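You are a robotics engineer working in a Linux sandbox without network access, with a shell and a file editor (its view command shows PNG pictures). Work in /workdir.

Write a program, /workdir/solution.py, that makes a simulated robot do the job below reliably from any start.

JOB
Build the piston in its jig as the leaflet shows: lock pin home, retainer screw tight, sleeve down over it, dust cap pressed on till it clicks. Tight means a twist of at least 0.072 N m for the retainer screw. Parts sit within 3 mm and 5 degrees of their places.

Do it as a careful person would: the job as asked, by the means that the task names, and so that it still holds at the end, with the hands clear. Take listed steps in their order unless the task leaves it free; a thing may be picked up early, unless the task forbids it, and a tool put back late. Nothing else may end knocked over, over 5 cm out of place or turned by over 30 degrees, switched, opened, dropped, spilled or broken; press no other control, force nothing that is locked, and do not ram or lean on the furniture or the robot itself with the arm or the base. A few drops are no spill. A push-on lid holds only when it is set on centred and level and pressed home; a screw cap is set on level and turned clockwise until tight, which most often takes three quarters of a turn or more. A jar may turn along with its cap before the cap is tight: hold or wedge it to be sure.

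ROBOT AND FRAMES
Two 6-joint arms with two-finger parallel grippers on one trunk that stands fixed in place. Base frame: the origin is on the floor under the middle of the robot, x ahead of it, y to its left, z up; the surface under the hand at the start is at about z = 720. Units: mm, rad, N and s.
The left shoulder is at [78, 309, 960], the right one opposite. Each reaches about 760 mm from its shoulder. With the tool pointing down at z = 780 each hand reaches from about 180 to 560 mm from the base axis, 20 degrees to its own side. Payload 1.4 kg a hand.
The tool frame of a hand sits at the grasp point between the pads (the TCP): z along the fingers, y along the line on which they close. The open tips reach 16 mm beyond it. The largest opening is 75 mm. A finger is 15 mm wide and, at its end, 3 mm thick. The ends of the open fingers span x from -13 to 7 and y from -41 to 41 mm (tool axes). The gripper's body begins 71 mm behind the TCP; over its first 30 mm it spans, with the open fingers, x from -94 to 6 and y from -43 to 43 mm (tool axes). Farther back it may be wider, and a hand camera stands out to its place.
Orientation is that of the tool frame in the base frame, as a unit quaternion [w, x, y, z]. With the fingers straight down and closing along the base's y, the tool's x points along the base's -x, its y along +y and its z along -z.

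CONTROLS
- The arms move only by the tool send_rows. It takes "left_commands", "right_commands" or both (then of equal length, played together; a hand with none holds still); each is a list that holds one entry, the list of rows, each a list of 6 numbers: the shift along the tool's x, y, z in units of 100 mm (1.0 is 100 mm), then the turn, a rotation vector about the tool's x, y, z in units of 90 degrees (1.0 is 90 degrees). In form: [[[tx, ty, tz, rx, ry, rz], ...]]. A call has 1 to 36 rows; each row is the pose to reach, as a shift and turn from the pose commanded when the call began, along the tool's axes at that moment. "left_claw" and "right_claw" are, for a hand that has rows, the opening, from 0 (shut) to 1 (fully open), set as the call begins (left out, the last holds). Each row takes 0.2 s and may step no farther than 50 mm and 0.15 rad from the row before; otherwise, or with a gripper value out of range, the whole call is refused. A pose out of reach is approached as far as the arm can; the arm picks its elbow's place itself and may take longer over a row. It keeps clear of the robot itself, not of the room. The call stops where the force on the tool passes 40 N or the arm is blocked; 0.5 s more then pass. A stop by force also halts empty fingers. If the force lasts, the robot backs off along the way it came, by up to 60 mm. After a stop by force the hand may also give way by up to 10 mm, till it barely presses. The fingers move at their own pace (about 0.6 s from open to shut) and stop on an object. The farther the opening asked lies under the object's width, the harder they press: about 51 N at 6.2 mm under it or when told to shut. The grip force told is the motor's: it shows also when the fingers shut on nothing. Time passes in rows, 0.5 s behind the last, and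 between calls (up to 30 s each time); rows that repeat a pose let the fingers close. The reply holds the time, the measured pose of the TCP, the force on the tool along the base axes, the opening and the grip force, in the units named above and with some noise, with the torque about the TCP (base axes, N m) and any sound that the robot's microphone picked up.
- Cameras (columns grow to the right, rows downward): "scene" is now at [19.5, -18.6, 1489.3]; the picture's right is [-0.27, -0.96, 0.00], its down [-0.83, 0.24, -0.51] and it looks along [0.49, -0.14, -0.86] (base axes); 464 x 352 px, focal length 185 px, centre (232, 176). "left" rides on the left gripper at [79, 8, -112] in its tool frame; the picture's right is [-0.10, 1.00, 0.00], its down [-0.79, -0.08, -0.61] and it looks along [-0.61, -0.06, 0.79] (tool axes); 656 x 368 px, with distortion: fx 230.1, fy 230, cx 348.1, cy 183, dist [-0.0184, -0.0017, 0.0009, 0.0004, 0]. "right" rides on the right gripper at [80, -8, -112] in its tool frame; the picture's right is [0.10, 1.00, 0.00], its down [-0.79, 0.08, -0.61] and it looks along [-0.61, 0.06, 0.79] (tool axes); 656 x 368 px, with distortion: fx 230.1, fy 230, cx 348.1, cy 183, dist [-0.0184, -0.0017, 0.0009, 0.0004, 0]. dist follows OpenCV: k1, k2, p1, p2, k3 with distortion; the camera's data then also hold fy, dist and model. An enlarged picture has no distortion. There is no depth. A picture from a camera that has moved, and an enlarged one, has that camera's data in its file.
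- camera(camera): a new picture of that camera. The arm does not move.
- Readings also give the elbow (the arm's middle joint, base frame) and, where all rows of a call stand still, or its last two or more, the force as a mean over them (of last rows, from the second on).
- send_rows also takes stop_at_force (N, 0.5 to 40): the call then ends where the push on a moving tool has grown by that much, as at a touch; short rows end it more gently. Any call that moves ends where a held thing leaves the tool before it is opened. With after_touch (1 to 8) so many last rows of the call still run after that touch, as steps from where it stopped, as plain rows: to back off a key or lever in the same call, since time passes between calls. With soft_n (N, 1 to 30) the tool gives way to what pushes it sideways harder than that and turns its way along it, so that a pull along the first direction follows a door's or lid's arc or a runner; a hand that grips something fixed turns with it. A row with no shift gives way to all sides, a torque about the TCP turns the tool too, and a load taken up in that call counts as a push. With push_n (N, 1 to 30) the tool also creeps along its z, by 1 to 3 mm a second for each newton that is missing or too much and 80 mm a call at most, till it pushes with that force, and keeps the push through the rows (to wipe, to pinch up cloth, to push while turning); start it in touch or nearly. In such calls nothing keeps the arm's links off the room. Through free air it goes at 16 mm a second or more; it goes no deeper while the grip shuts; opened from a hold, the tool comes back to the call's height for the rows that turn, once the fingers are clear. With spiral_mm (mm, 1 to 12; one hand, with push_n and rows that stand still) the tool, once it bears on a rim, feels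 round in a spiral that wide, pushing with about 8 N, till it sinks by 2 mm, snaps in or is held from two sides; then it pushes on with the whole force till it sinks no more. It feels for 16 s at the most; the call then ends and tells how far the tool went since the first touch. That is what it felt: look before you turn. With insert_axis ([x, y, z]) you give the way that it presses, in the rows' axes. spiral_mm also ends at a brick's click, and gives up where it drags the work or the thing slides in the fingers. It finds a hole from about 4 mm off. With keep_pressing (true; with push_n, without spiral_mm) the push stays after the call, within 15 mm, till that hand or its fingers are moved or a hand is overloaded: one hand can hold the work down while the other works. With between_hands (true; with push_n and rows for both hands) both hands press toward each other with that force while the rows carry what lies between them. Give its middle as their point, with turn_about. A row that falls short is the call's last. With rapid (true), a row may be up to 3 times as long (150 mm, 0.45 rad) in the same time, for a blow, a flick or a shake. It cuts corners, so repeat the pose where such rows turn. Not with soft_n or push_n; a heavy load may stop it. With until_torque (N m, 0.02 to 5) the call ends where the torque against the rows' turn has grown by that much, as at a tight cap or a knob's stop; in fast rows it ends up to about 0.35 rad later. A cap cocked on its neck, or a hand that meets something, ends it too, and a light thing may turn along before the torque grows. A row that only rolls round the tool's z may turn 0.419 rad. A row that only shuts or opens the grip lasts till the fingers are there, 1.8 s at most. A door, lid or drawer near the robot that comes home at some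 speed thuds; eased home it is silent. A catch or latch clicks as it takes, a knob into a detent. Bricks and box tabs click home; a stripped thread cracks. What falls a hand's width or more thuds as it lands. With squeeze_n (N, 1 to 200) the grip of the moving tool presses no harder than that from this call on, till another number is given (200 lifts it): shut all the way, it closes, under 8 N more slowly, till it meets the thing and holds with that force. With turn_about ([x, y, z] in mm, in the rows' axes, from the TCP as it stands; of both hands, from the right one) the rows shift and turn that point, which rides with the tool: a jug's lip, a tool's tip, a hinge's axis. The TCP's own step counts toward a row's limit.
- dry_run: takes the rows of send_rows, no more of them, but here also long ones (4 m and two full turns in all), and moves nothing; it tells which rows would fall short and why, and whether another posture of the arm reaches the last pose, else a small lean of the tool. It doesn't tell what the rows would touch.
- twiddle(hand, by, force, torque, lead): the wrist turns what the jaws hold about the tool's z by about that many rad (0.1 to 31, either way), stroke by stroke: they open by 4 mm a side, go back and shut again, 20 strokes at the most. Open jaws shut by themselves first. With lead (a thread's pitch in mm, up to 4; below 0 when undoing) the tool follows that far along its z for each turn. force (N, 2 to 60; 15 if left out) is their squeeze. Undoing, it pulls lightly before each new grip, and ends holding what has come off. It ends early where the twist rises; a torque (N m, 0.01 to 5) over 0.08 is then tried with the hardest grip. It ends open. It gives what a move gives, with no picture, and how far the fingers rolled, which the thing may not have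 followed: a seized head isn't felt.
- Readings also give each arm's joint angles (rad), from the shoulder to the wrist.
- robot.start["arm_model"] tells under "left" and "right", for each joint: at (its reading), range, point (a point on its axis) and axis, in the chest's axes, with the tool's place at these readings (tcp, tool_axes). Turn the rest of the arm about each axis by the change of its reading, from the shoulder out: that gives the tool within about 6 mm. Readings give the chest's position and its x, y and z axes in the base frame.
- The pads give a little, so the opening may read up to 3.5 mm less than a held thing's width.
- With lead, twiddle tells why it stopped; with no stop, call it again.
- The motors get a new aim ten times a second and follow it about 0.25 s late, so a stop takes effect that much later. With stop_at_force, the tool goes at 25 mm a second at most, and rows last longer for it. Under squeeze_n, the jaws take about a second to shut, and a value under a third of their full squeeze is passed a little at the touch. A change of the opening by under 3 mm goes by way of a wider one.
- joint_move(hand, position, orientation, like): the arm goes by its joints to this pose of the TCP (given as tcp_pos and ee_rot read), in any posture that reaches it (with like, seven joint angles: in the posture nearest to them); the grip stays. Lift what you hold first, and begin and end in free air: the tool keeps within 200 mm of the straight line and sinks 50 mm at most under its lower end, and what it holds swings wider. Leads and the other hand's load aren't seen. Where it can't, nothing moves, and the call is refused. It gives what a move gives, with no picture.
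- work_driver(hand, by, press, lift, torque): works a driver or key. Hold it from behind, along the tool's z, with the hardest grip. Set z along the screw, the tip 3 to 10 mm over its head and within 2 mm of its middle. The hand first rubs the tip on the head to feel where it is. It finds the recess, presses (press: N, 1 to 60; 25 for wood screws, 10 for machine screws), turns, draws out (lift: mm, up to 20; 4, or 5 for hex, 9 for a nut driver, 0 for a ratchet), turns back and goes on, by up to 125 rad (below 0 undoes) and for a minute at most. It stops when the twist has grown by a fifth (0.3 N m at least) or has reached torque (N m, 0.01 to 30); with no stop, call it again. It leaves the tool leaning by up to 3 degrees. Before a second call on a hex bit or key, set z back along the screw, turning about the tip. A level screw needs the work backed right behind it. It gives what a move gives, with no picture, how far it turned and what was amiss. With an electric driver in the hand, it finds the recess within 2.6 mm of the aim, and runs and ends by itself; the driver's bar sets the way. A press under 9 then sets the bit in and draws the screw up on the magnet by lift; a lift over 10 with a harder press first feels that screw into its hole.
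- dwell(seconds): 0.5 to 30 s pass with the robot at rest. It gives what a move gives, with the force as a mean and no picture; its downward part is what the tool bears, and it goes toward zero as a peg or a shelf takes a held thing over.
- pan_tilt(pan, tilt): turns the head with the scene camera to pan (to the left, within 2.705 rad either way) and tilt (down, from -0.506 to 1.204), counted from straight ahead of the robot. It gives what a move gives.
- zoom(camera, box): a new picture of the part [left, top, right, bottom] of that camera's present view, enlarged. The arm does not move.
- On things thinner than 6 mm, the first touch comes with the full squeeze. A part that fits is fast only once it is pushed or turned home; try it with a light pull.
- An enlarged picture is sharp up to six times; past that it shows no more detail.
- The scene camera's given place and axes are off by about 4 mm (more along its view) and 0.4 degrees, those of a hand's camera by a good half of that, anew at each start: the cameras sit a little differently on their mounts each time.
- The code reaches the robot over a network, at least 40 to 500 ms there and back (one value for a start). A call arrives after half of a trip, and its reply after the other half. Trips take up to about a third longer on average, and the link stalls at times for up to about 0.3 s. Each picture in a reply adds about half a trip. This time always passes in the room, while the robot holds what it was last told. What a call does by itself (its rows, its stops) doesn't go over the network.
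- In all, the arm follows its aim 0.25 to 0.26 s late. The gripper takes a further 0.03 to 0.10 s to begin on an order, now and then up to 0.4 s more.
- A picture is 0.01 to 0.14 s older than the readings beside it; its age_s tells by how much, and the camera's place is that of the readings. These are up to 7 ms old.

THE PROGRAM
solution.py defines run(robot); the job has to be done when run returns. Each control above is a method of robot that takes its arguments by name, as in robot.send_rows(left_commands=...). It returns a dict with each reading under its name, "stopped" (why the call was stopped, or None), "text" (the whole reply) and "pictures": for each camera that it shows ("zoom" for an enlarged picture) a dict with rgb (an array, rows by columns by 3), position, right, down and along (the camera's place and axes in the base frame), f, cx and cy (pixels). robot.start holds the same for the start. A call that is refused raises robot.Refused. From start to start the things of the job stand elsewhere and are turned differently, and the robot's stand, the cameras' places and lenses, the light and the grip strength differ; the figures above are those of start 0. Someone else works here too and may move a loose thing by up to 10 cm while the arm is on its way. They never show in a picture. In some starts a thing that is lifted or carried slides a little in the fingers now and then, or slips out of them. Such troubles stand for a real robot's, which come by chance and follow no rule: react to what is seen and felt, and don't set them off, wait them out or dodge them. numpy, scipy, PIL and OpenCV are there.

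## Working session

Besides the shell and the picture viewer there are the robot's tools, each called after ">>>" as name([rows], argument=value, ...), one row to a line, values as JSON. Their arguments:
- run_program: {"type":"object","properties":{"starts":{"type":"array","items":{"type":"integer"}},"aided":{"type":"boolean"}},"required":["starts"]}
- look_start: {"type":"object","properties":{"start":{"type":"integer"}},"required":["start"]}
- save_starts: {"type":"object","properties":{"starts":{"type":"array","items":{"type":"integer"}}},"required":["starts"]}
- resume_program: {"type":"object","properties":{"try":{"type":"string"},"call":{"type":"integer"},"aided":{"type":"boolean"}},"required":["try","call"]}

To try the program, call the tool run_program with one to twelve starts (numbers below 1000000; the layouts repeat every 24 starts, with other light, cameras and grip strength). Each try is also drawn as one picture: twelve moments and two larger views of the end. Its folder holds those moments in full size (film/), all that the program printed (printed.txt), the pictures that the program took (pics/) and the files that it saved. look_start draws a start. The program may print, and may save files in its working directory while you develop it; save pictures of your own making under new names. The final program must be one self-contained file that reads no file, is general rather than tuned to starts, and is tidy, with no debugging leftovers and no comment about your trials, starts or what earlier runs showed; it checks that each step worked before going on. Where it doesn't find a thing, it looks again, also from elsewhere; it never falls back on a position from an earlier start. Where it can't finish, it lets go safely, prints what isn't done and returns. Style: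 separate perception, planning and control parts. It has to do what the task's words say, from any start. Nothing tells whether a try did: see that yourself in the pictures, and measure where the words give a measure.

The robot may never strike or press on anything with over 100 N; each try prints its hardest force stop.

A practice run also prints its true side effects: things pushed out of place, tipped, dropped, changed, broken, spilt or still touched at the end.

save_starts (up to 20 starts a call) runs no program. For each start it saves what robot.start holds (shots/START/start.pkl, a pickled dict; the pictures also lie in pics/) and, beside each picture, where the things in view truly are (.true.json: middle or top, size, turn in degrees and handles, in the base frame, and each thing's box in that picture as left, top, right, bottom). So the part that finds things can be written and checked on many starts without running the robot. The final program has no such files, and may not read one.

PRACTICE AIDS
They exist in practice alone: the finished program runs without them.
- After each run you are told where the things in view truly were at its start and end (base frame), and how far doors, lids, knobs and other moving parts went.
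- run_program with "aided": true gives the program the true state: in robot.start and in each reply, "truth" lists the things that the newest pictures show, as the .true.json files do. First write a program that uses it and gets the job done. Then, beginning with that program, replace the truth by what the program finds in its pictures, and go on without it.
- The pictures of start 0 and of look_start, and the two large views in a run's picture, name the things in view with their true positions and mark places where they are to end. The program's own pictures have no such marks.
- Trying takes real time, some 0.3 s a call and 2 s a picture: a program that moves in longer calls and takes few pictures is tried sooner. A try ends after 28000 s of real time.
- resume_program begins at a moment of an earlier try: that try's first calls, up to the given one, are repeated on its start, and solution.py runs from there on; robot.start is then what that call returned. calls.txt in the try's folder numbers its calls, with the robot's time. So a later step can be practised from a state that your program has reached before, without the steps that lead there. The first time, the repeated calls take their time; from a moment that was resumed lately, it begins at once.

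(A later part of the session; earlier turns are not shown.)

```bash
cd /workdir; cat src/41_grasps.py src/50_arm.py
```

```text
def raised(T, height):
    """The tool's pose moved as straight up as it can be without a step toward either jaw."""
    jaws = T[..., :3, 1]
    return shift(height * unit(Z - jaws[..., 2:] * jaws)) @ T


class Move:
    """A hand's grasp on a part (the tool in the part's frame), and the pose in which it sets the part down."""

    def __init__(self, part, arm, hold, spare, grasp, goal, cost):
        self.part, self.arm, self.hold, self.grasp, self.goal, self.cost = part, arm, hold, grasp, goal, cost
        self.opening = min(OPEN, hold.width + spare)
        self.seats = False


class GraspPlanner:
    """Chooses hand and grasp so that a part can be both picked up and put where it has to go."""

    LIFT = 30.0

    def __init__(self, planner):
        self.planner, self.bench = planner, planner.bench

    @staticmethod
    def ease(arm, poses, level=6.0):
        """How awkward each of the tool's poses is for the arm; infinite out of reach or down on the table."""
        q = arm.kinematics.solve(poses)
        slack = arm.kinematics.slack(q)
        corners = np.array([[80, 0, -115, 1], [-90, 30, -55, 1], [-90, -30, -55, 1]])
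        cost = 0.25 / np.maximum(slack, 0.01) + 0.6 * q[..., 4] ** 2 + 0.1 * q[..., 5] ** 2
        cost += level * poses[..., 2, 1] ** 2 + 0.8 * (1 + poses[..., 2, 2])
        return np.where((slack > 0.08) & ((poses[..., 2, :] @ corners.T).min(-1) > TABLE + 8), cost, np.inf)

    @staticmethod
    def leverage(poses, seat):
        """How far the soft wrist stands beside the axis of a seat, in units of half the hand's length."""
        return norm(place(inv(seat) @ poses, [-44, 0, -240])[:, :2], axis=1) / 120

    def with_room(self, arm, cost, poses, opening, needed, but=()):
        """Adds to the costs what it takes to be in these poses with the jaws so far open."""
        cost, some = cost.copy(), np.isfinite(cost)
        if some.any():
            room = self.planner.clearance(arm, arm.model.solve(poses[some], 1), opening, np.zeros((0, 4)), but, True)
            cost[some] += np.where(room > needed, 2 / np.maximum(room - needed + 1, 1), np.inf)
        return cost

    def pick_costs(self, arm, hold, part, T, spare):
        poses, opening = T @ hold.grasps, min(OPEN, hold.width + spare)
        cost = self.with_room(arm, self.ease(arm, poses), poses, opening, 0.3)
        cost = self.with_room(arm, cost, poses, hold.width, 0.3, [part.name])
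        for lift in (0.3 * self.LIFT, self.LIFT):
            cost = self.with_room(arm, cost, raised(poses, lift), opening, 0.3)
        return cost

    def seat_costs(self, arm, hold, part, seat):
        skin = place(part.before(seat, part.entry + 14), KINDS[part.name].shape.skin)
        if not hold.seats or any(p.distance(skin).min() < 8 for p in self.bench.prisms([part.name, *self.bench.mounted])):
            return np.full(len(hold.grasps), np.inf)
        poses, above = (part.before(seat, distance) @ hold.grasps for distance in (part.short, part.entry + 14))
        cost = (self.ease(arm, poses) + self.ease(arm, above)) / 2
        cost += (0.1 + part.force / 16) * self.leverage(poses, seat) ** 2
        cost = self.with_room(arm, cost, poses, hold.width + 10, 2, [part.name])
        return self.with_room(arm, cost, above, hold.width, 6, [part.name])

    def costs(self, method, part, *arguments):
        return {(arm, hold): method(arm, hold, part, *arguments) for arm in self.planner.arms for hold in part.holds}

    @staticmethod
    def link(part, first, second, spare, goal):
        """The best move with the costs first at the one end and second at the other."""
        moves = []
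        for arm, hold in first:
            total = first[arm, hold] + hold.least_alike(second[arm, hold])
            a = total.argmin()
            b = np.where(hold.alike == hold.alike[a], second[arm, hold], np.inf).argmin()
            moves.append(Move(part, arm, hold, spare, hold.grasps[a], goal @ hold.grasps[b] @ inv(hold.grasps[a]), total[a]))
        return min(moves, key=lambda move: move.cost)

    def best_move(self, part):
        """The move that seats a part or, if that is awkward, lays it out better."""
        seat = self.bench.seat(part)
        seats = self.costs(self.seat_costs, part, seat)
        moves = []
        for spare, penalty in ((18, 0), (11, 1.5), (7, 4)):
            picks = self.costs(self.pick_costs, part, self.bench.poses[part.name], spare)
            new = [self.link(part, picks, seats, spare, seat)]
            new[0].seats = True
            if min([new[0].cost + penalty] + [move.cost for move in moves]) > 9:
                new += self.lay_outs(part, spare, picks, seats)
            for move in new:
                move.cost += penalty
            moves = sorted(moves + new, key=lambda move: move.cost)
            if moves[0].cost < 11:
                break
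        return moves[0]

    def choose(self, part):
        """The next move toward seating a part; it may take another part out of the way."""
        bench, move = self.bench, self.best_move(part)
        places = np.array([bench.middle(part.name), part.before(bench.seat(part), part.entry)[:3, 3]])
        for other in PARTS.values():
            if move.cost < 13 or other is part or other.name in bench.mounted or other.name not in bench.poses:
                continue
            if norm(places - bench.middle(other.name), axis=1).min() < 170:
                kept = bench.poses.pop(other.name)
                freed = self.best_move(part).cost
                bench.poses[other.name] = kept
                if freed < min(move.cost - 6, 1e3):
                    picks = self.costs(self.pick_costs, other, kept, 15)
                    asides = self.lay_outs(other, 15, picks, picks)
                    if asides:
                        return min(asides, key=lambda aside: aside.cost)
        if not np.isfinite(move.cost):
            raise Trouble(f"no hand can get at the {part.name}")
        return move

    def choose_push(self, part, seat):
        """The hand, and the pose of its shut fingers on the part, that push it home with the least strain on the wrist."""
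        moves, now = [], self.bench.poses[part.name]
        poses = seat @ part.push.grasps
        for arm in self.planner.arms:
            cost = self.ease(arm, poses, 1.0) + 2 * self.leverage(poses, seat) ** 2
            cost[cost > np.sort(cost)[150]] = np.inf
            cost = self.with_room(arm, cost, poses, 0, 6, [part.name])
            cost = self.with_room(arm, cost, part.before(now, 3) @ part.push.grasps, 0, 2)
            cost = self.with_room(arm, cost, part.before(now, 12) @ part.push.grasps, 0, 6)
            moves.append(Move(part, arm, part.push, 0, part.push.grasps[cost.argmin()], seat, cost.min()))
        move = min(moves, key=lambda move: move.cost)
        if not np.isfinite(move.cost):
            raise Trouble(f"no hand can push the {part.name}")
        return move

    def choose_stroke(self, seat, arms, steps):
        """A hand, and its poses along an easy clockwise stroke about the screw, of up to so many steps of 10 degrees."""
        headings, best = np.arange(180, -181, -10) * DEG, (-np.inf, None, None)
        for arm in arms:
            toward = bearing(seat[:3, 3] - arm.kinematics.base)
            for grasp in TURNING:
                poses = shift(seat[:3, 3]) @ spin(Z, toward + headings) @ grasp
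                cost = self.with_room(arm, self.ease(arm, poses), shift(3 * Z) @ poses, 22, 2, ["screw"])
                cost += 3 * angle_between(grasp[:3, 2], -Z)
                for a, b in itertools.combinations(range(len(poses)), 2):
                    if 3 <= b - a <= steps and (b - a) / 2 - cost[a:b + 1].max() > best[0]:
                        best = (b - a) / 2 - cost[a:b + 1].max(), arm, poses[a:b + 1]
        if best[1] is None:
            raise Trouble("no hand can turn the screw")
        return best[1:]

    def free_spots(self, part, count=6):
        """Spots on the table with room for a part and a hand; later parts keep out of the pin's way to the jig."""
        x, y = grid(np.arange(300, 540, 20.0), np.arange(-300, 301, 20.0))
        spots = np.c_[x, y, np.full(len(x), TABLE + 10)]
        prisms = self.bench.prisms([part.name])
        if part.name not in ("rod", "pin"):
            prisms.append(Prism(self.bench.poses["jig"] @ shift(-150 * X), [150, 80, 50]))
        room = np.min([prism.distance(spots) for prism in prisms], 0) - KINDS[part.name].radius
        merit, chosen = np.where(room > 12, np.minimum(room, 60) - abs(y) / 15 - abs(x - 400) / 8, -np.inf), []
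        while len(chosen) < count and np.isfinite(merit).any():
            chosen.append(spots[merit.argmax()])
            merit[norm(spots - chosen[-1], axis=1) < 75] = -np.inf
        return chosen

    def lay_outs(self, part, spare, picks, seats):
        """Moves to free spots, with the cost of going on from there to the seat added."""
        kind, kept = KINDS[part.name], self.bench.poses[part.name]
        picks = {key: cost for key, cost in picks.items() if np.isfinite(cost).any()}
        seats = {key: cost for key, cost in seats.items() if np.isfinite(cost).any()}
        poses = np.array([T for spot in self.free_spots(part) for rest in kind.stable
                          for T in kind.lying(rest, spot, np.arange(0, 360, 30 if abs(rest[2, 2]) < 0.99 else 360) * DEG)])
        if not (picks and seats and len(poses)):
            return []

        def estimate(costs):
            totals = []
            for (arm, hold), cost in costs.items():
                cost = hold.least_alike(cost)
                some = np.isfinite(cost)
                totals.append((self.ease(arm, poses[:, None] @ hold.grasps[some]) + cost[some]).min(1))
            return np.min(totals, 0)

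        moves = []
        for T in poses[np.argsort(estimate(picks) + np.minimum(estimate(seats), 30))[:12]]:
            self.bench.poses[part.name] = T
            move = self.link(part, picks, {key: self.pick_costs(*key, part, T, spare) for key in picks}, spare, T)
            if np.isfinite(move.cost):
                again = {key: self.pick_costs(*key, part, T, 18) for key in seats}
                move.cost += min(self.link(part, seats, again, spare, T).cost, 30)
                moves.append(move)
            if len(moves) == 3:
                break
        self.bench.poses[part.name] = kept
        return moves
# ======================================================================================================
# Control
# ======================================================================================================

OPEN = 75.0


def camera_pose(picture):
    axes = np.transpose([picture[key] for key in ("right", "down", "along")])
    return frame(Rotation.from_matrix(axes).as_matrix(), picture["position"])


class Arm:
    """An arm and its gripper. It keeps track of what was commanded, and allows for the joints' friction and droop."""

    BAND = np.array([0.22, 1.3, 0.7, 0.75, 0.65, 0.7]) * DEG
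    RUN_UP = np.array([0.55, 0.7, 0.7, 1.0, 1.0, 1.0]) * DEG
    JITTER = np.array([0.07, 0.13, 0.13, 0.17, 0.17, 0.08]) * DEG
    SHAKE = np.array([0, 0, 0, 1.6, 1.6, 2.0]) * DEG
    STIFFNESS = np.array([80, 80, 80, 5, 5, 5]) * 1e3

    def __init__(self, robot, side):
        start = robot.start
        self.robot, self.side = robot, side
        chest = frame(np.transpose(start["chest axes"]), start["chest position"])
        self.kinematics = Kinematics(start["arm_model"][side], chest)
        self.lens = {key: start["pictures"][side][key] for key in ("f", "cx", "cy")}
        self.lens["size"] = np.array(start["pictures"][side]["rgb"].shape[1::-1])
        self.droop, self.band, self.play = np.zeros(6), self.BAND.copy(), np.zeros(6)
        self.aim = None
        self.load, self.grip = None, None
        self.clicked = False
        self.reserved = []
        self.given_mount = inv(self.read(start)) @ camera_pose(start["pictures"][side])
        self.model = ArmModel(self.kinematics, self.given_mount)

    def read(self, reply):
        """Takes in the readings of a reply; gives the tool's pose as read."""
        w, *xyz = reply[self.side + "_ee_rot"]
        T = frame(Rotation.from_quat([*xyz, w]).as_matrix(), reply[self.side + "_tcp_pos"])
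        self.q = self.kinematics.nearest(self.kinematics.from_readings(reply[self.side + "_joint angles"]), T)
        self.width = reply[self.side + "_gripper_width"]
        self.force = np.array(reply[self.side + "_force"])
        self.moment = np.array(reply[self.side + "_moment"])
        self.clicked |= "click" in reply["text"].lower()
        return T

    def read_camera(self, picture):
        """The camera's place in a picture shows whether the arm has crept since the last readings."""
        self.q = self.kinematics.nearest(self.q, camera_pose(picture) @ inv(self.given_mount))

    @property
    def is_empty(self):
        return self.width < 2

    @property
    def posture(self):
        """The joints' angles behind the play of their gears."""
        return self.q - self.play

    @property
    def tool(self):
        return self.model.tool(self.posture)

    @property
    def camera(self):
        return self.tool @ self.model.mount

    def reach_for(self, T):
        q = self.model.solve(T)
        if np.isnan(q).any():
            raise Trouble(f"the {self.side} arm cannot reach that far")
        return q

    def jump(self, q):
        """Goes to a posture by the robot's own joint move, which also makes the command known again."""
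        T = self.kinematics.pose(q + self.droop)
        x, y, z, w = Rotation.from_matrix(T[:3, :3]).as_quat()
        before = self.q
        self.read(self.robot.joint_move(hand=self.side, position=T[:3, 3].tolist(), orientation=[w, x, y, z],
                                        like=self.kinematics.to_readings(q + self.droop)))
        self.aim = q + self.droop
        self.play = np.clip(self.play + self.q - before, -self.model.SLACK, self.model.SLACK)

    def send(self, aims, opening=None, **options):
        """Commands the postures, one a row. Raises Trouble if the robot stops the call."""
        rows = [self.aim]
        for aim in aims:
            step = untwist(inv(self.kinematics.pose(rows[-1])) @ self.kinematics.pose(aim))
            rows += list(np.linspace(rows[-1], aim, int(max(norm(step[:3]) / 46, norm(step[3:]) / 0.135)) + 2)[1:])
        if opening is not None:
            options[self.side + "_claw"] = float(np.clip(opening / OPEN, 0, 1))
        for chunk in np.array_split(np.array(rows[1:]), (len(rows) + 34) // 36):
            steps = untwist(inv(self.kinematics.pose(self.aim)) @ self.kinematics.pose(chunk))
            commands = [(steps / np.repeat([100, np.pi / 2], 3)).tolist()]
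            reply = self.robot.send_rows(**{self.side + "_commands": commands}, **options)
            q = self.q
            for self.aim in chunk:
                moved = np.clip(q, self.aim - self.droop - self.band, self.aim - self.droop + self.band)
                q, self.play = moved, np.clip(self.play + moved - q, -self.model.SLACK, self.model.SLACK)
            self.read(reply)
            if reply["stopped"]:
                self.aim = self.q
                with contextlib.suppress(self.robot.Refused):
                    self.jump(self.q)
                raise Trouble(f"the {self.side} arm was stopped: {reply['stopped']}")
            if self.load and self.is_empty:
                raise Trouble(f"the {self.load} slipped out of the fingers")

    def aim_for(self, q, ways):
        """The command under which joints that come along these ways end at q; a way of 0 leaves a joint stuck."""
        return q + self.droop + ways * (self.band + self.model.SLACK) + (ways == 0) * self.play

    def strain(self, q, point, force):
        """By how much the joints give way when a point of the tool presses with that force."""
        return force @ self.kinematics.jacobian(q, point)[:3] / self.STIFFNESS

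    def note_lag(self, goal, ways):
        """Learns droop and friction from where joints that came along these ways through free air have stopped."""
        lag = (goal - self.posture) * (ways != 0)
        lag *= np.where(abs(lag) > 2.5 * self.JITTER, 0.8, 0.45)
        band = np.clip(self.band + 0.4 * ways * lag, 0.5 * self.BAND, 1.8 * self.BAND)
        self.droop, self.band = self.droop + lag - ways * (band - self.band), band
        strain = self.aim - self.q
        self.droop = np.clip(self.droop, strain - 1.5 * self.band, strain + 1.5 * self.band)

    def follow(self, postures, speed=200.0, free=True, press=np.zeros(3), **options):
        """Moves through the postures at about that speed (mm/s), easing in and out; gives the joints' last ways.

        free says that it touches nothing; press is a force that the fingertips keep up on the way.
        """
        path = np.vstack([self.posture, postures])
        legs = np.diff(path, axis=0)
        lengths = norm(legs * LEVERS, axis=1) + 1e-6
        along = np.r_[0, np.cumsum(lengths)]
        t = np.linspace(0, 1, int(along[-1] / (0.2 * speed) * 1.25) + 4)[1:]
        stations = along[-1] * (t - 0.1 * np.sin(2 * np.pi * t))
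        leg = np.minimum(np.searchsorted(along, stations) - 1, len(legs) - 1)
        rows = path[leg] + legs[leg] * ((stations - along[leg]) / lengths[leg])[:, None]
        ways = np.sign(legs) * (abs(legs) * len(legs) > 0.6 * self.JITTER + 0.1 * DEG)
        strain = np.array([self.strain(q, 14 * Z, press) for q in rows]) if press.any() else 0
        self.send(self.aim_for(rows, ways[leg]) + strain, **options)
        if free:
            self.note_lag(path[-1], (abs(legs[-1]) * len(legs) > self.RUN_UP) * ways[-1])
        return ways[-1]

    def line(self, T, speed=60.0, free=True, **options):
        """Moves the tool straight to a pose."""
        start = self.tool
        poses = between(start, T, int(norm(T[:3, 3] - start[:3, 3]) / 15) + 1)[1:]
        self.follow(self.reach_for(poses), speed, free, **options)

    def nudge(self, steps, ways):
        """Sets single joints anew: each backs off and creeps along its way to its goal, while the others stick."""
        ways = ways * (steps != 0)
        goal = self.posture + steps
        back = ways * np.maximum(self.RUN_UP + 2 * self.model.SLACK, ways * steps)
        aims = [self.aim_for(goal - back, -ways)] * 2 + list(self.aim_for(np.linspace(goal - back, goal, 7), ways))
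        self.send(aims)
        self.note_lag(goal, ways)

    def lead_joint(self, point, way):
        """The joint that alone carries a point of the tool most nearly along a way, and its turn for each mm of it."""
        J = self.kinematics.jacobian(self.posture, point)[:3]
        lead = np.argmax(abs(way @ unit(J.T).T) * (norm(J, axis=0) > 120) + [0, 0.05, 0, 0, 0, 0])
        return lead, 1 / (way @ J[:, lead])

    def miss(self, T, point, way, gap, tolerance):
        """How far the tool is from standing a gap before the pose T on the lead joint's arc, and each joint's effect.

        Both count in units of the tolerance, which is a distance and an angle.
        """
        lead, rate = self.lead_joint(point, way)
        now = self.model.tool(self.posture + np.eye(6)[lead] * rate * gap)
        J = self.kinematics.jacobian(self.posture, point)
        miss = np.r_[place(T, point) - place(now, point), rotation_vector(T[:3, :3] @ now[:3, :3].T)]
        weights = np.diag(1 / np.repeat(tolerance, 3))
        weights[:3, :3] -= np.outer(unit(J[:3, lead]), unit(J[:3, lead])) * (1 / tolerance[0] - 0.3)
        return weights @ miss, weights @ J

    def line_up(self, T, point, way, gap, tolerance, content=1.0, tries=10):
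        """Sets the tool so that one joint alone can carry it into the pose T. Gives whether it had to move."""
        for attempt in range(tries):
            miss, J = self.miss(T, point, way, gap, tolerance)
            if max(norm(miss[:3]), norm(miss[3:])) < (1 + 0.06 * attempt if attempt else content):
                return attempt > 0
            if norm(miss[:3]) * tolerance[0] > 5 or norm(miss[3:]) * tolerance[1] > 2 * DEG:
                lead, rate = self.lead_joint(point, way)
                self.line(self.model.tool(self.reach_for(T) - np.eye(6)[lead] * rate * gap))
            else:
                along = way @ unit(self.kinematics.jacobian(self.posture, point)[:3].T).T
                self.nudge(best_steps(J, miss, self.JITTER), np.where(abs(along) > 0.25, np.sign(along), 1))
        return True

    def advance(self, T, point, way, beyond=0.0, free=False):
        """Turns the lead joint alone, until a point of the tool is as far along the way as T has it, or beyond."""
        lead, rate = self.lead_joint(point, way)
        steps = np.eye(6)[lead] * rate * (self.behind(T, point, way) + beyond)
        goal = self.posture + steps
        self.send(self.aim_for(np.linspace(self.posture, goal, 7), np.sign(steps)))
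        if free:
            self.note_lag(goal, np.sign(steps))

    def lean(self, T, point, force, shake=False, rows=5):
        """Goes for the pose T and, where a point of the tool is held up, presses there with that force and no other."""
        goal = self.reach_for(T)
        strain = self.strain(self.posture, point, force)
        ways = np.clip((goal - self.posture + strain) / (0.25 * DEG), -1, 1)
        aim = self.aim_for(goal, ways) + strain
        phases = np.arange(8)[:, None] * np.pi / 2 + [0, 0, 0, 0, 1.6, 0.8]
        self.send([*np.linspace(self.aim, aim, rows + 1)[1:], *(aim + self.SHAKE * np.sin(phases))[:8 * shake], aim])

    def feed(self, T, point, way, limit, stride=9.0, enough=1.0, until_click=False):
        """Works a point of the tool along a way to the pose T. Where it sticks, it is pressed and urged onto the axis."""
        least, level, aside = self.behind(T, point, way), 0, np.zeros(3)
        forces = [0, 1.2, 2, 2, *np.geomspace(3, limit, 2 + round(limit / 5)), limit]
        self.clicked = False
        for _ in range(45):
            if least < enough or level == len(forces) or until_click and self.clicked:
                break
            force = min(forces[level], limit)
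            self.lean(shift(-way * max(least - (4 if level else stride), -1)) @ T, point, force * way + aside, level > 1)
            off = place(T, point) - place(self.tool, point)
            gain = least - way @ off
            if gain > 1.5 or way @ off < enough:
                least, level, aside = way @ off, max(level - (gain > 7), 0), 0.3 * aside
            else:
                level += 1
                aside = aside + 0.3 * (off - way * (way @ off)) * (level > 1)
                aside *= min(1, 0.8 * max(force, 1) / max(norm(aside), 1e-6))
        return least < enough

    def twist_felt(self, point, ways):
        """The twist about the upright through a point of the tool that the joints bear beyond their friction (N m)."""
        J = self.kinematics.jacobian(self.posture, point)[[0, 1, 2, 5]] / self.STIFFNESS / self.JITTER
        return np.linalg.lstsq(J.T, (self.aim - self.q - self.droop - ways * self.band) / self.JITTER, rcond=None)[0][3] / 1000

    def behind(self, T, point, way):
        return way @ (place(T, point) - place(self.tool, point))

    def relax(self, **options):
        """Takes the strain out of the joints where they stand."""
        self.send(np.linspace(self.aim, self.q + self.droop, 4)[1:], **options)

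    def set_jaws(self, opening, **options):
        self.send([self.q + self.droop] * 7, opening, **options)


def best_steps(J, miss, jitter):
    """The turns of at most four joints that are expected to leave the least of a miss."""
    best, least = None, np.inf
    for count in (1, 2, 3, 4):
        for chosen in map(list, itertools.combinations(range(6), count)):
            steps = np.zeros(6)
            steps[chosen] = np.linalg.lstsq(J[:, chosen], miss, rcond=None)[0]
            left = np.sum((miss - J @ steps) ** 2) + np.sum((J * jitter)[:, chosen] ** 2)
            if left < least:
                best, least = steps, left
    return best
```

```bash
cd /workdir; cat src/60_cell.py src/61_handling.py src/62_fitting.py src/70_job.py
```

```text
class Cell:
    """The robot at its bench: what it knows, and the moves that all steps share."""

    def __init__(self, robot):
        self.bench = Bench()
        self.arms = [Arm(robot, side) for side in ("left", "right")]
        self.eyes = Eyes(robot, self.bench, self.arms)
        self.planner = Planner(self.bench, self.arms)
        self.grasps = GraspPlanner(self.planner)

    def parking(self, arm):
        return arm.kinematics.solve(shift([250, np.copysign(450, arm.kinematics.base[1]), 990]) @ DOWN)

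    def go(self, arm, q, speed=220.0):
        if norm((q - arm.posture) * LEVERS) > 3:
            arm.follow(self.planner.route(arm, q), speed)

    def park(self, arm):
        if norm((self.parking(arm) - arm.posture) * LEVERS) > 40:
            self.go(arm, self.parking(arm), 260)

    def park_both(self):
        for arm in sorted(self.arms, key=lambda arm: -arm.tool[2, 3]):
            self.park(arm)

    def watch(self, arm, target, but):
        """Brings a hand to where it sees the target; gives a list with that hand, or an empty one."""
        q = self.planner.lookout(arm, target, but)
        if q is None:
            return []
        self.go(arm, q)
        return [arm]

    def wake(self):
        """Finds the things, and learns where the hands truly are."""
        for arm in self.arms:
            arm.jump(self.parking(arm))
            if arm.width < OPEN - 1:
                arm.set_jaws(OPEN)
            self.eyes.fit_mount(arm)
        for pan in (0.0, -0.15, 0.15):
            self.eyes.face_bench(pan)
            self.eyes.survey(KINDS)
            if all(name in self.bench.poses for name in ("jig", "driver")):
                break
        if "jig" not in self.bench.poses:
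            raise Trouble("the jig is not to be found")
        jig = self.bench.poses["jig"]
        self.bench.poses["jig"] = shift([*jig[:2, 3], TABLE]) @ spin(Z, bearing(jig[:3, 0]))
        for arm in self.arms:
            self.calibrate(arm)
            self.park(arm)

    def calibrate(self, arm, count=8):
        """Shows the jig to a hand's camera from postures that differ as much as they can."""
        target = place(self.bench.poses["jig"], 45 * Z)
        sights = arm.model.sights
        for _ in range(3 * count):
            if len(sights) >= count:
                return
            first = len(sights) < 2
            q, eyes = self.planner.viewpoints(arm, target, (250, 330) if first else (190, 280), 58 if first else 40, but=["jig"])
            way = unit(eyes - target)
            q = q[(way[:, 2] > 0.35) & (way[:, 2] < 0.9) & (way[:, 0] < 0.3)]
            apart = norm((q[:, None] - ([s[0] for s in sights] or [arm.posture])) * [1.5, 1, 1, 1, 1, 0.6], axis=2).min(1)
            order = np.argsort(-apart if sights else apart)
            with contextlib.suppress(Trouble):
                if len(order):
                    arm.follow(self.planner.route(arm, q[self.planner.random.choice(order[:4])], 55 if first else 30), 260)
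                    self.eyes.sight_jig(arm, (45, 28, 20, 14)[min(len(sights), 3)])
        raise Trouble(f"the {arm.side} camera does not make out the jig")

    def search(self, name):
        """Looks for a loose thing with the head's camera, then with the hands', first where the head cannot see."""
        self.park_both()
        view = self.eyes.survey([name])
        x, y = grid(*(np.arange(low, high, 20.0) for low, high in AREA.T))
        spots = np.c_[x, y, np.full(len(x), TABLE + 8)]
        near = norm(spots[:, None] - spots[::3], axis=2) < 90
        chance = np.where(view.screened(spots), 10.0, 1.0)
        chance *= np.min([prism.distance(spots) for prism in self.bench.prisms()], 0) > 0
        for refuted, point in self.eyes.refuted[-1:]:
            chance *= 1 + 9 * (refuted == name) * (norm(spots - point, axis=1) < 180)
        for _ in range(12):
            if name in self.bench.poses:
                return
            around = near[:, (chance @ near).argmax()]
            target = np.average(spots[around], 0, chance[around] + 1e-9)
            chance[around] *= 0.5
            arm, q = self.planner.overlook(target)
            if arm:
                self.park(self.planner.other(arm))
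                self.go(arm, q)
                view = self.eyes.look(arm, target, 130)
                self.eyes.pick_out(view, [name])
                chance[view.inside(view.project(spots), 30) & ~view.screened(spots) & (norm(spots - target, axis=1) < 150)] *= 0.05
        if name not in self.bench.poses:
            raise Trouble(f"the {name} is not to be found")
class Handling:
    """Picks parts up and lays them down."""

    SIGHT = 50.0

    def __init__(self, cell):
        self.cell, self.bench, self.eyes, self.planner = cell, cell.bench, cell.eyes, cell.planner
        self.origin = None

    def fetch(self, part):
        """Ends with the part in a hand that can seat it; gives that hand's move."""
        for _ in range(6):
            move = self.approach(part)
            self.pick_up(move)
            if move.seats:
                return move
            self.lay_down(move.arm, move.goal, move.opening)
        raise Trouble(f"the {part.name} does not come to lie so that it can be taken")

    def approach(self, part):
        """Chooses a move and looks at its part from above, until the look bears the choice out."""
        for _ in range(5):
            if part.name not in self.bench.poses:
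                self.cell.search(part.name)
            move = self.cell.grasps.choose(part)
            arm, name = move.arm, move.part.name
            believed = self.bench.poses[name] @ move.grasp
            self.cell.park(self.planner.other(arm))
            if arm.width < OPEN - 1:
                arm.set_jaws(OPEN)
            above = arm.model.solve(np.array([raised(believed, h) for h in self.SIGHT + np.arange(0, 50, 15)]))
            self.cell.go(arm, above[np.minimum(self.planner.clearance(arm, above), 10).argmax()])
            if not self.eyes.examine(arm, name):
                self.eyes.refute(name)
                self.cell.search(name)
                continue
            change = untwist(inv(believed) @ self.bench.poses[name] @ move.grasp)
            if norm(change[:3]) < 12 and norm(change[3:]) < 6 * DEG:
                return move
        raise Trouble(f"the {part.name} is not to be found")

    def pick_up(self, move):
        arm, name, tips = move.arm, move.part.name, 12 * Z
        arm.line(raised(self.bench.poses[name] @ move.grasp, GraspPlanner.LIFT), opening=move.opening)
        arm.line(raised(self.bench.poses[name] @ move.grasp, 12), 40)
        self.eyes.examine(arm, name, 5.0)
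        T = self.bench.poses[name] @ move.grasp
        way = unit(T[:3, 3] - raised(T, 1)[:3, 3])
        for attempt in range(5):
            if attempt:
                arm.line(raised(T, 16), 40)
            arm.line(raised(T, 1), 30)
            if arm.behind(T, tips, way) > 1:
                arm.advance(T, tips, way, -0.3)
            if norm(place(arm.tool, tips) - place(T, tips)) < move.hold.leeway * (1 + 0.15 * attempt):
                break
        arm.set_jaws(0, squeeze_n=move.part.squeeze)
        if not -4.5 < arm.width - move.hold.width < 2.5:
            self.let_go(arm, move.opening)
            raise Trouble(f"the fingers did not shut on the {name} as they should")
        self.origin = self.bench.poses.pop(name)
        grip = inv(arm.tool) @ self.origin
        arm.load, arm.grip = name, shift(-place(grip @ move.grasp, tips) * Y) @ grip
        arm.line(shift(GraspPlanner.LIFT * Z) @ arm.tool, 40, False)
        self.eyes.check_grip(arm)

    def let_go(self, arm, opening):
        """Opens the fingers and draws them away from what they held."""
        arm.relax()
        if arm.load:
            self.bench.poses[arm.load] = arm.tool @ arm.grip
        arm.load = None
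        arm.set_jaws(opening)
        arm.line(raised(arm.tool, GraspPlanner.LIFT + 10), 40, False)

    def lay_down(self, arm, goal, opening):
        name = arm.load
        self.cell.go(arm, arm.reach_for(shift(GraspPlanner.LIFT * Z) @ goal @ inv(arm.grip)), 150)
        self.eyes.check_grip(arm)
        arm.line(shift(-Z) @ goal @ inv(arm.grip), 30, False)
        self.let_go(arm, opening)
        self.bench.poses[name] = goal

    def free_hands(self):
        """Puts back what a hand holds, and draws the hands away from the things; gives where a lost part fell."""
        fell = None
        for arm in self.cell.arms:
            arm.reserved = []
            if arm.load and arm.is_empty:
                fell = place(arm.tool @ arm.grip, KINDS[arm.load].middle)
                self.eyes.refuted.append((arm.load, fell))
                arm.load = None
            if arm.load and self.planner.clearance(arm, arm.posture)[0] > -1:
                self.lay_down(arm, self.origin, arm.width + 12)
            elif arm.load or self.planner.clearance(arm, arm.posture)[0] < 5:
                self.let_go(arm, arm.width + 12 * bool(arm.load or not arm.is_empty))
        return fell
class Insertion:
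    """Sets the part that a hand holds into its seat, up to where the fingers have to let go."""

    GAP = 5.5

    def __init__(self, cell, move):
        self.cell, self.arm, self.part = cell, move.arm, move.part
        self.turn = inv(cell.bench.seat(move.part)) @ move.goal
        self.way = move.goal[:3, :3] @ move.part.inward
        self.observers = []

    def tool_at(self, distance):
        return self.part.before(self.cell.bench.seat(self.part) @ self.turn, distance) @ inv(self.arm.grip)

    @property
    def tip(self):
        return place(self.arm.grip, self.part.tip)

    @property
    def short(self):
        return self.part.let_go_at(self.arm.grip)

    @property
    def left(self):
        """How far the part still has to go."""
        return self.arm.behind(self.tool_at(0), self.tip, self.way)

    def has_entered(self):
        off = place(self.tool_at(0), self.tip) - place(self.arm.tool, self.tip)
        return self.left < max(self.part.entry - 2, min(self.short + 1.2, self.part.entry - 0.3)) and norm(np.cross(off, self.way)) < 6

    def measure(self):
        self.cell.eyes.measure(self.arm, self.observers, self.part)

    def carry_out(self):
        """Gives the hands that then see the part."""
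        cell, arm, part = self.cell, self.arm, self.part
        if not self.has_entered():
            cell.go(arm, arm.reach_for(self.tool_at(part.entry + 14)), 150)
        arm.reserved = [arm.reach_for(self.tool_at(part.short))]
        self.observers = cell.watch(cell.planner.other(arm), place(self.tool_at(part.entry + 3), self.tip), [part.on])
        arm.reserved = []
        for _ in range(7):
            if not self.has_entered():
                self.enter()
            if self.has_entered():
                arm.feed(self.tool_at(self.short), self.tip, self.way, part.force)
                arm.relax()
                self.measure()
                if self.left < self.short + part.slack:
                    return [arm, *self.observers]
            self.withdraw()
        raise Trouble(f"the {part.name} does not go in")

    def enter(self):
        arm, part = self.arm, self.part
        for content in (1, 1.4, 1.8, 2.2):
            self.measure()
            if not arm.line_up(self.tool_at(max(part.entry - 0.7, self.short)), self.tip, self.way, self.GAP, part.tolerance, content):
                break
        for beyond in (1.0, 3.0):
            if not self.has_entered():
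                arm.advance(self.tool_at(max(part.entry - 4, self.short)), self.tip, self.way, beyond)

    def withdraw(self):
        arm, part = self.arm, self.part
        if self.left < part.entry - 4:
            arm.feed(self.tool_at(part.entry - 4), self.tip, -self.way, part.force, enough=3.0)
        arm.relax()
        arm.line(self.tool_at(part.entry + self.GAP + 4), 30, False)


def push_home(cell, part, limit, until_click):
    """Pushes a part into its seat with shut fingers; gives the hand that did it."""
    now = cell.bench.poses[part.name]
    seat = now @ shift(part.inward * cell.bench.misfit(part)[0])
    move = cell.grasps.choose_push(part, seat)
    arm, way, tips = move.arm, seat[:3, :3] @ part.inward, place(inv(move.grasp), part.shown)
    cell.park(cell.planner.other(arm))
    arm.set_jaws(0, squeeze_n=25)
    cell.go(arm, arm.reach_for(part.before(now, 12) @ move.grasp), 150)
    cell.eyes.set_true(arm)
    arm.line_up(now @ move.grasp, tips, way, 8, (1.2, 2 * DEG))
    arm.feed(part.before(seat, -8 if until_click else -3) @ move.grasp, tips, way, limit, 6.0, until_click=until_click)
    arm.relax()
    arm.line(part.before(seat, 25) @ move.grasp, 40, False)
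    return arm


class Tightening:
    """Turns the screw home with the fingertips, stroke by stroke; they slide on its head before harm is done."""

    SQUEEZE, OPENING, RISE = 25, 21.0, 0.1

    def __init__(self, cell):
        self.cell = cell
        self.seat = shift(cell.bench.seat(PARTS["screw"])[:3, 3])
        self.arm, long = cell.grasps.choose_stroke(self.seat, cell.arms, 14)
        short = cell.grasps.choose_stroke(self.seat, [self.arm], 5)[1]
        self.long, self.short = inv(self.seat) @ long, inv(self.seat) @ short
        self.drift = np.zeros(3)

    def carry_out(self):
        """Gives the hand, once two strokes in a row have met a twist well over that of the free thread."""
        cell, arm = self.cell, self.arm
        cell.park(cell.planner.other(arm))
        arm.set_jaws(self.OPENING)
        cell.go(arm, arm.reach_for(shift(25 * Z) @ self.seat @ self.long[0]), 150)
        stroke, free, tight = self.long, [0.05], 0
        arm.line(shift(7 * Z) @ self.seat @ stroke[0], 40)
        for _ in range(45):
            self.seat, height = cell.eyes.gauge_screw([arm])
            twist_met = self.turn(stroke)
            log('stroke', len(stroke), 'height %.2f' % height, 'twist', twist_met, 'seat', place(inv(cell.bench.poses['jig']), self.seat[:3, 3]))
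            if twist_met is not None:
                tight = tight + 1 if twist_met > np.median(free) + self.RISE else 0
                free += [twist_met] * (not tight)
            if tight >= 2 and height < 1.2:
                arm.line(shift(30 * Z) @ arm.tool, 40, False)
                return arm
            stroke = self.short if height < 0.6 or tight or twist_met is None else self.long
            self.hover_to(self.seat @ stroke[0])
        raise Trouble("the screw does not come tight")

    def hover_to(self, T):
        """Takes the open fingers round the screw's head to just over a pose."""
        now, axis = self.arm.tool, self.seat[:3, 3]
        poses = between(now, T, 12)
        tips = place(inv(T), axis)
        poses[:, :3, 3] = axis + 5 * Z - poses[:, :3, :3] @ tips
        self.arm.follow(self.arm.reach_for(poses), 280)

    def turn(self, stroke):
        """One stroke; gives the twist at its end, or None if the fingers got no hold on the head or slid off it."""
        arm, poses = self.arm, self.seat @ stroke
        tips = place(inv(poses[0]), self.seat[:3, 3])
        arm.line_up(poses[0], tips, -Z, 4, (1.2, 3 * DEG))
        arm.advance(poses[0], tips, -Z, 0.8)
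        log('  grip at', (place(arm.tool, tips) - self.seat[:3, 3]) @ np.c_[unit(arm.tool[:3, 0] * [1, 1, 0]), arm.tool[:3, 1], Z])
        arm.set_jaws(0, squeeze_n=self.SQUEEZE)
        twist_met = None
        if arm.width > 7.0:
            with contextlib.suppress(Trouble):
                share = np.arange(len(poses))[:, None] / (len(self.long) - 1)
                ways = arm.follow(arm.reach_for(shift(-share * self.drift) @ poses), 220, False, press=-2 * Z)
                self.drift += 0.5 * (place(arm.tool, tips) - self.seat[:3, 3]) * [1, 1, 0] * (stroke is self.long)
                twist_met = -arm.twist_felt(tips, ways) if arm.width > 6.0 else None
                log('  end Mz %.3f' % (arm.moment + np.cross(-arm.tool[:3, :3] @ tips / 1000, arm.force))[2], 'F', arm.force, 'w', arm.width, 'off', place(arm.tool, tips) - self.seat[:3, 3], 'turn', rotation_vector(arm.tool[:3, :3] @ poses[-1][:3, :3].T) / DEG)
        arm.set_jaws(self.OPENING)
        return twist_met
# ======================================================================================================
# The job
# ======================================================================================================

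class Job:
    """Mounts the parts one after the other, and looks after each try whether it worked."""

    TRIES = 6

    def __init__(self, robot):
        self.cell = Cell(robot)
        self.bench, self.eyes = self.cell.bench, self.cell.eyes
        self.handling = Handling(self.cell)
        self.troubles = (Trouble, robot.Refused)
        self.finishes = {"pin": self.push_pin, "screw": self.tighten_screw, "cap": self.press_cap}

    def mount(self, part):
        upset = False
        for _ in range(self.TRIES):
            try:
                if upset:
                    self.recover(part)
                upset = False
                if self.work_on(part):
                    self.bench.mount(part)
                    return
            except self.troubles as trouble:
                print(f"{part.name}: {trouble}")
                upset = True
        raise Trouble(f"the {part.name} is not home after {self.TRIES} tries")

    def work_on(self, part):
        """Does what is still to be done for a part; gives whether it is then home."""
        finish = self.finishes.get(part.name)
        if not (self.bench.has_entered(part) if finish else self.bench.is_home(part)):
            move = self.handling.fetch(part)
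            arms = Insertion(self.cell, move).carry_out()
            self.handling.let_go(move.arm, move.hold.width + 10)
            self.eyes.inspect(arms, part)
        if finish and not (self.bench.has_entered(part) and finish(part)):
            return False
        return self.bench.is_home(part)

    def recover(self, part):
        """Frees the hands, and looks at the seat if the part may be there."""
        fell, seat = self.handling.free_hands(), self.bench.seat(part)
        if fell is not None and norm(np.cross(fell - seat[:3, 3], seat[:3, 2])) < 25:
            self.bench.poses[part.name] = seat
        if self.bench.misfit(part)[1] < 25 and self.bench.misfit(part)[0] < part.entry + 20:
            self.look_at(part, [])

    def look_at(self, part, arms):
        """Measures a part at its seat with the given hands, where they are, and with the others from the side."""
        target = place(self.bench.poses[part.name], part.shown / 2)
        for arm in [arm for arm in self.cell.arms if arm not in arms]:
            arms = arms + self.cell.watch(arm, target, [part.name, part.on])
        self.eyes.inspect(arms, part)

    def push_pin(self, part):
        self.look_at(part, [push_home(self.cell, part, 15, False)])
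        return True

    def tighten_screw(self, part):
        Tightening(self.cell).carry_out()
        return True

    def press_cap(self, part):
        arm = push_home(self.cell, part, 30, True)
        clicked = arm.clicked
        self.look_at(part, [arm])
        return clicked

    def withdraw(self):
        """Leaves the bench with empty hands."""
        for step in (self.handling.free_hands, self.handling.free_hands, self.cell.park_both):
            try:
                step()
            except self.troubles as trouble:
                print(f"While drawing the hands back: {trouble}")


def run(robot):
    job = Job(robot)
    try:
        job.cell.wake()
        for part in PARTS.values():
            job.mount(part)
    except job.troubles as trouble:
        print(f"Giving up: {trouble}")
    job.withdraw()
    missing = [name for name in PARTS if name not in job.bench.mounted]
    print(f"Not done: {', '.join(missing)}" if missing else "The piston is built.")
```

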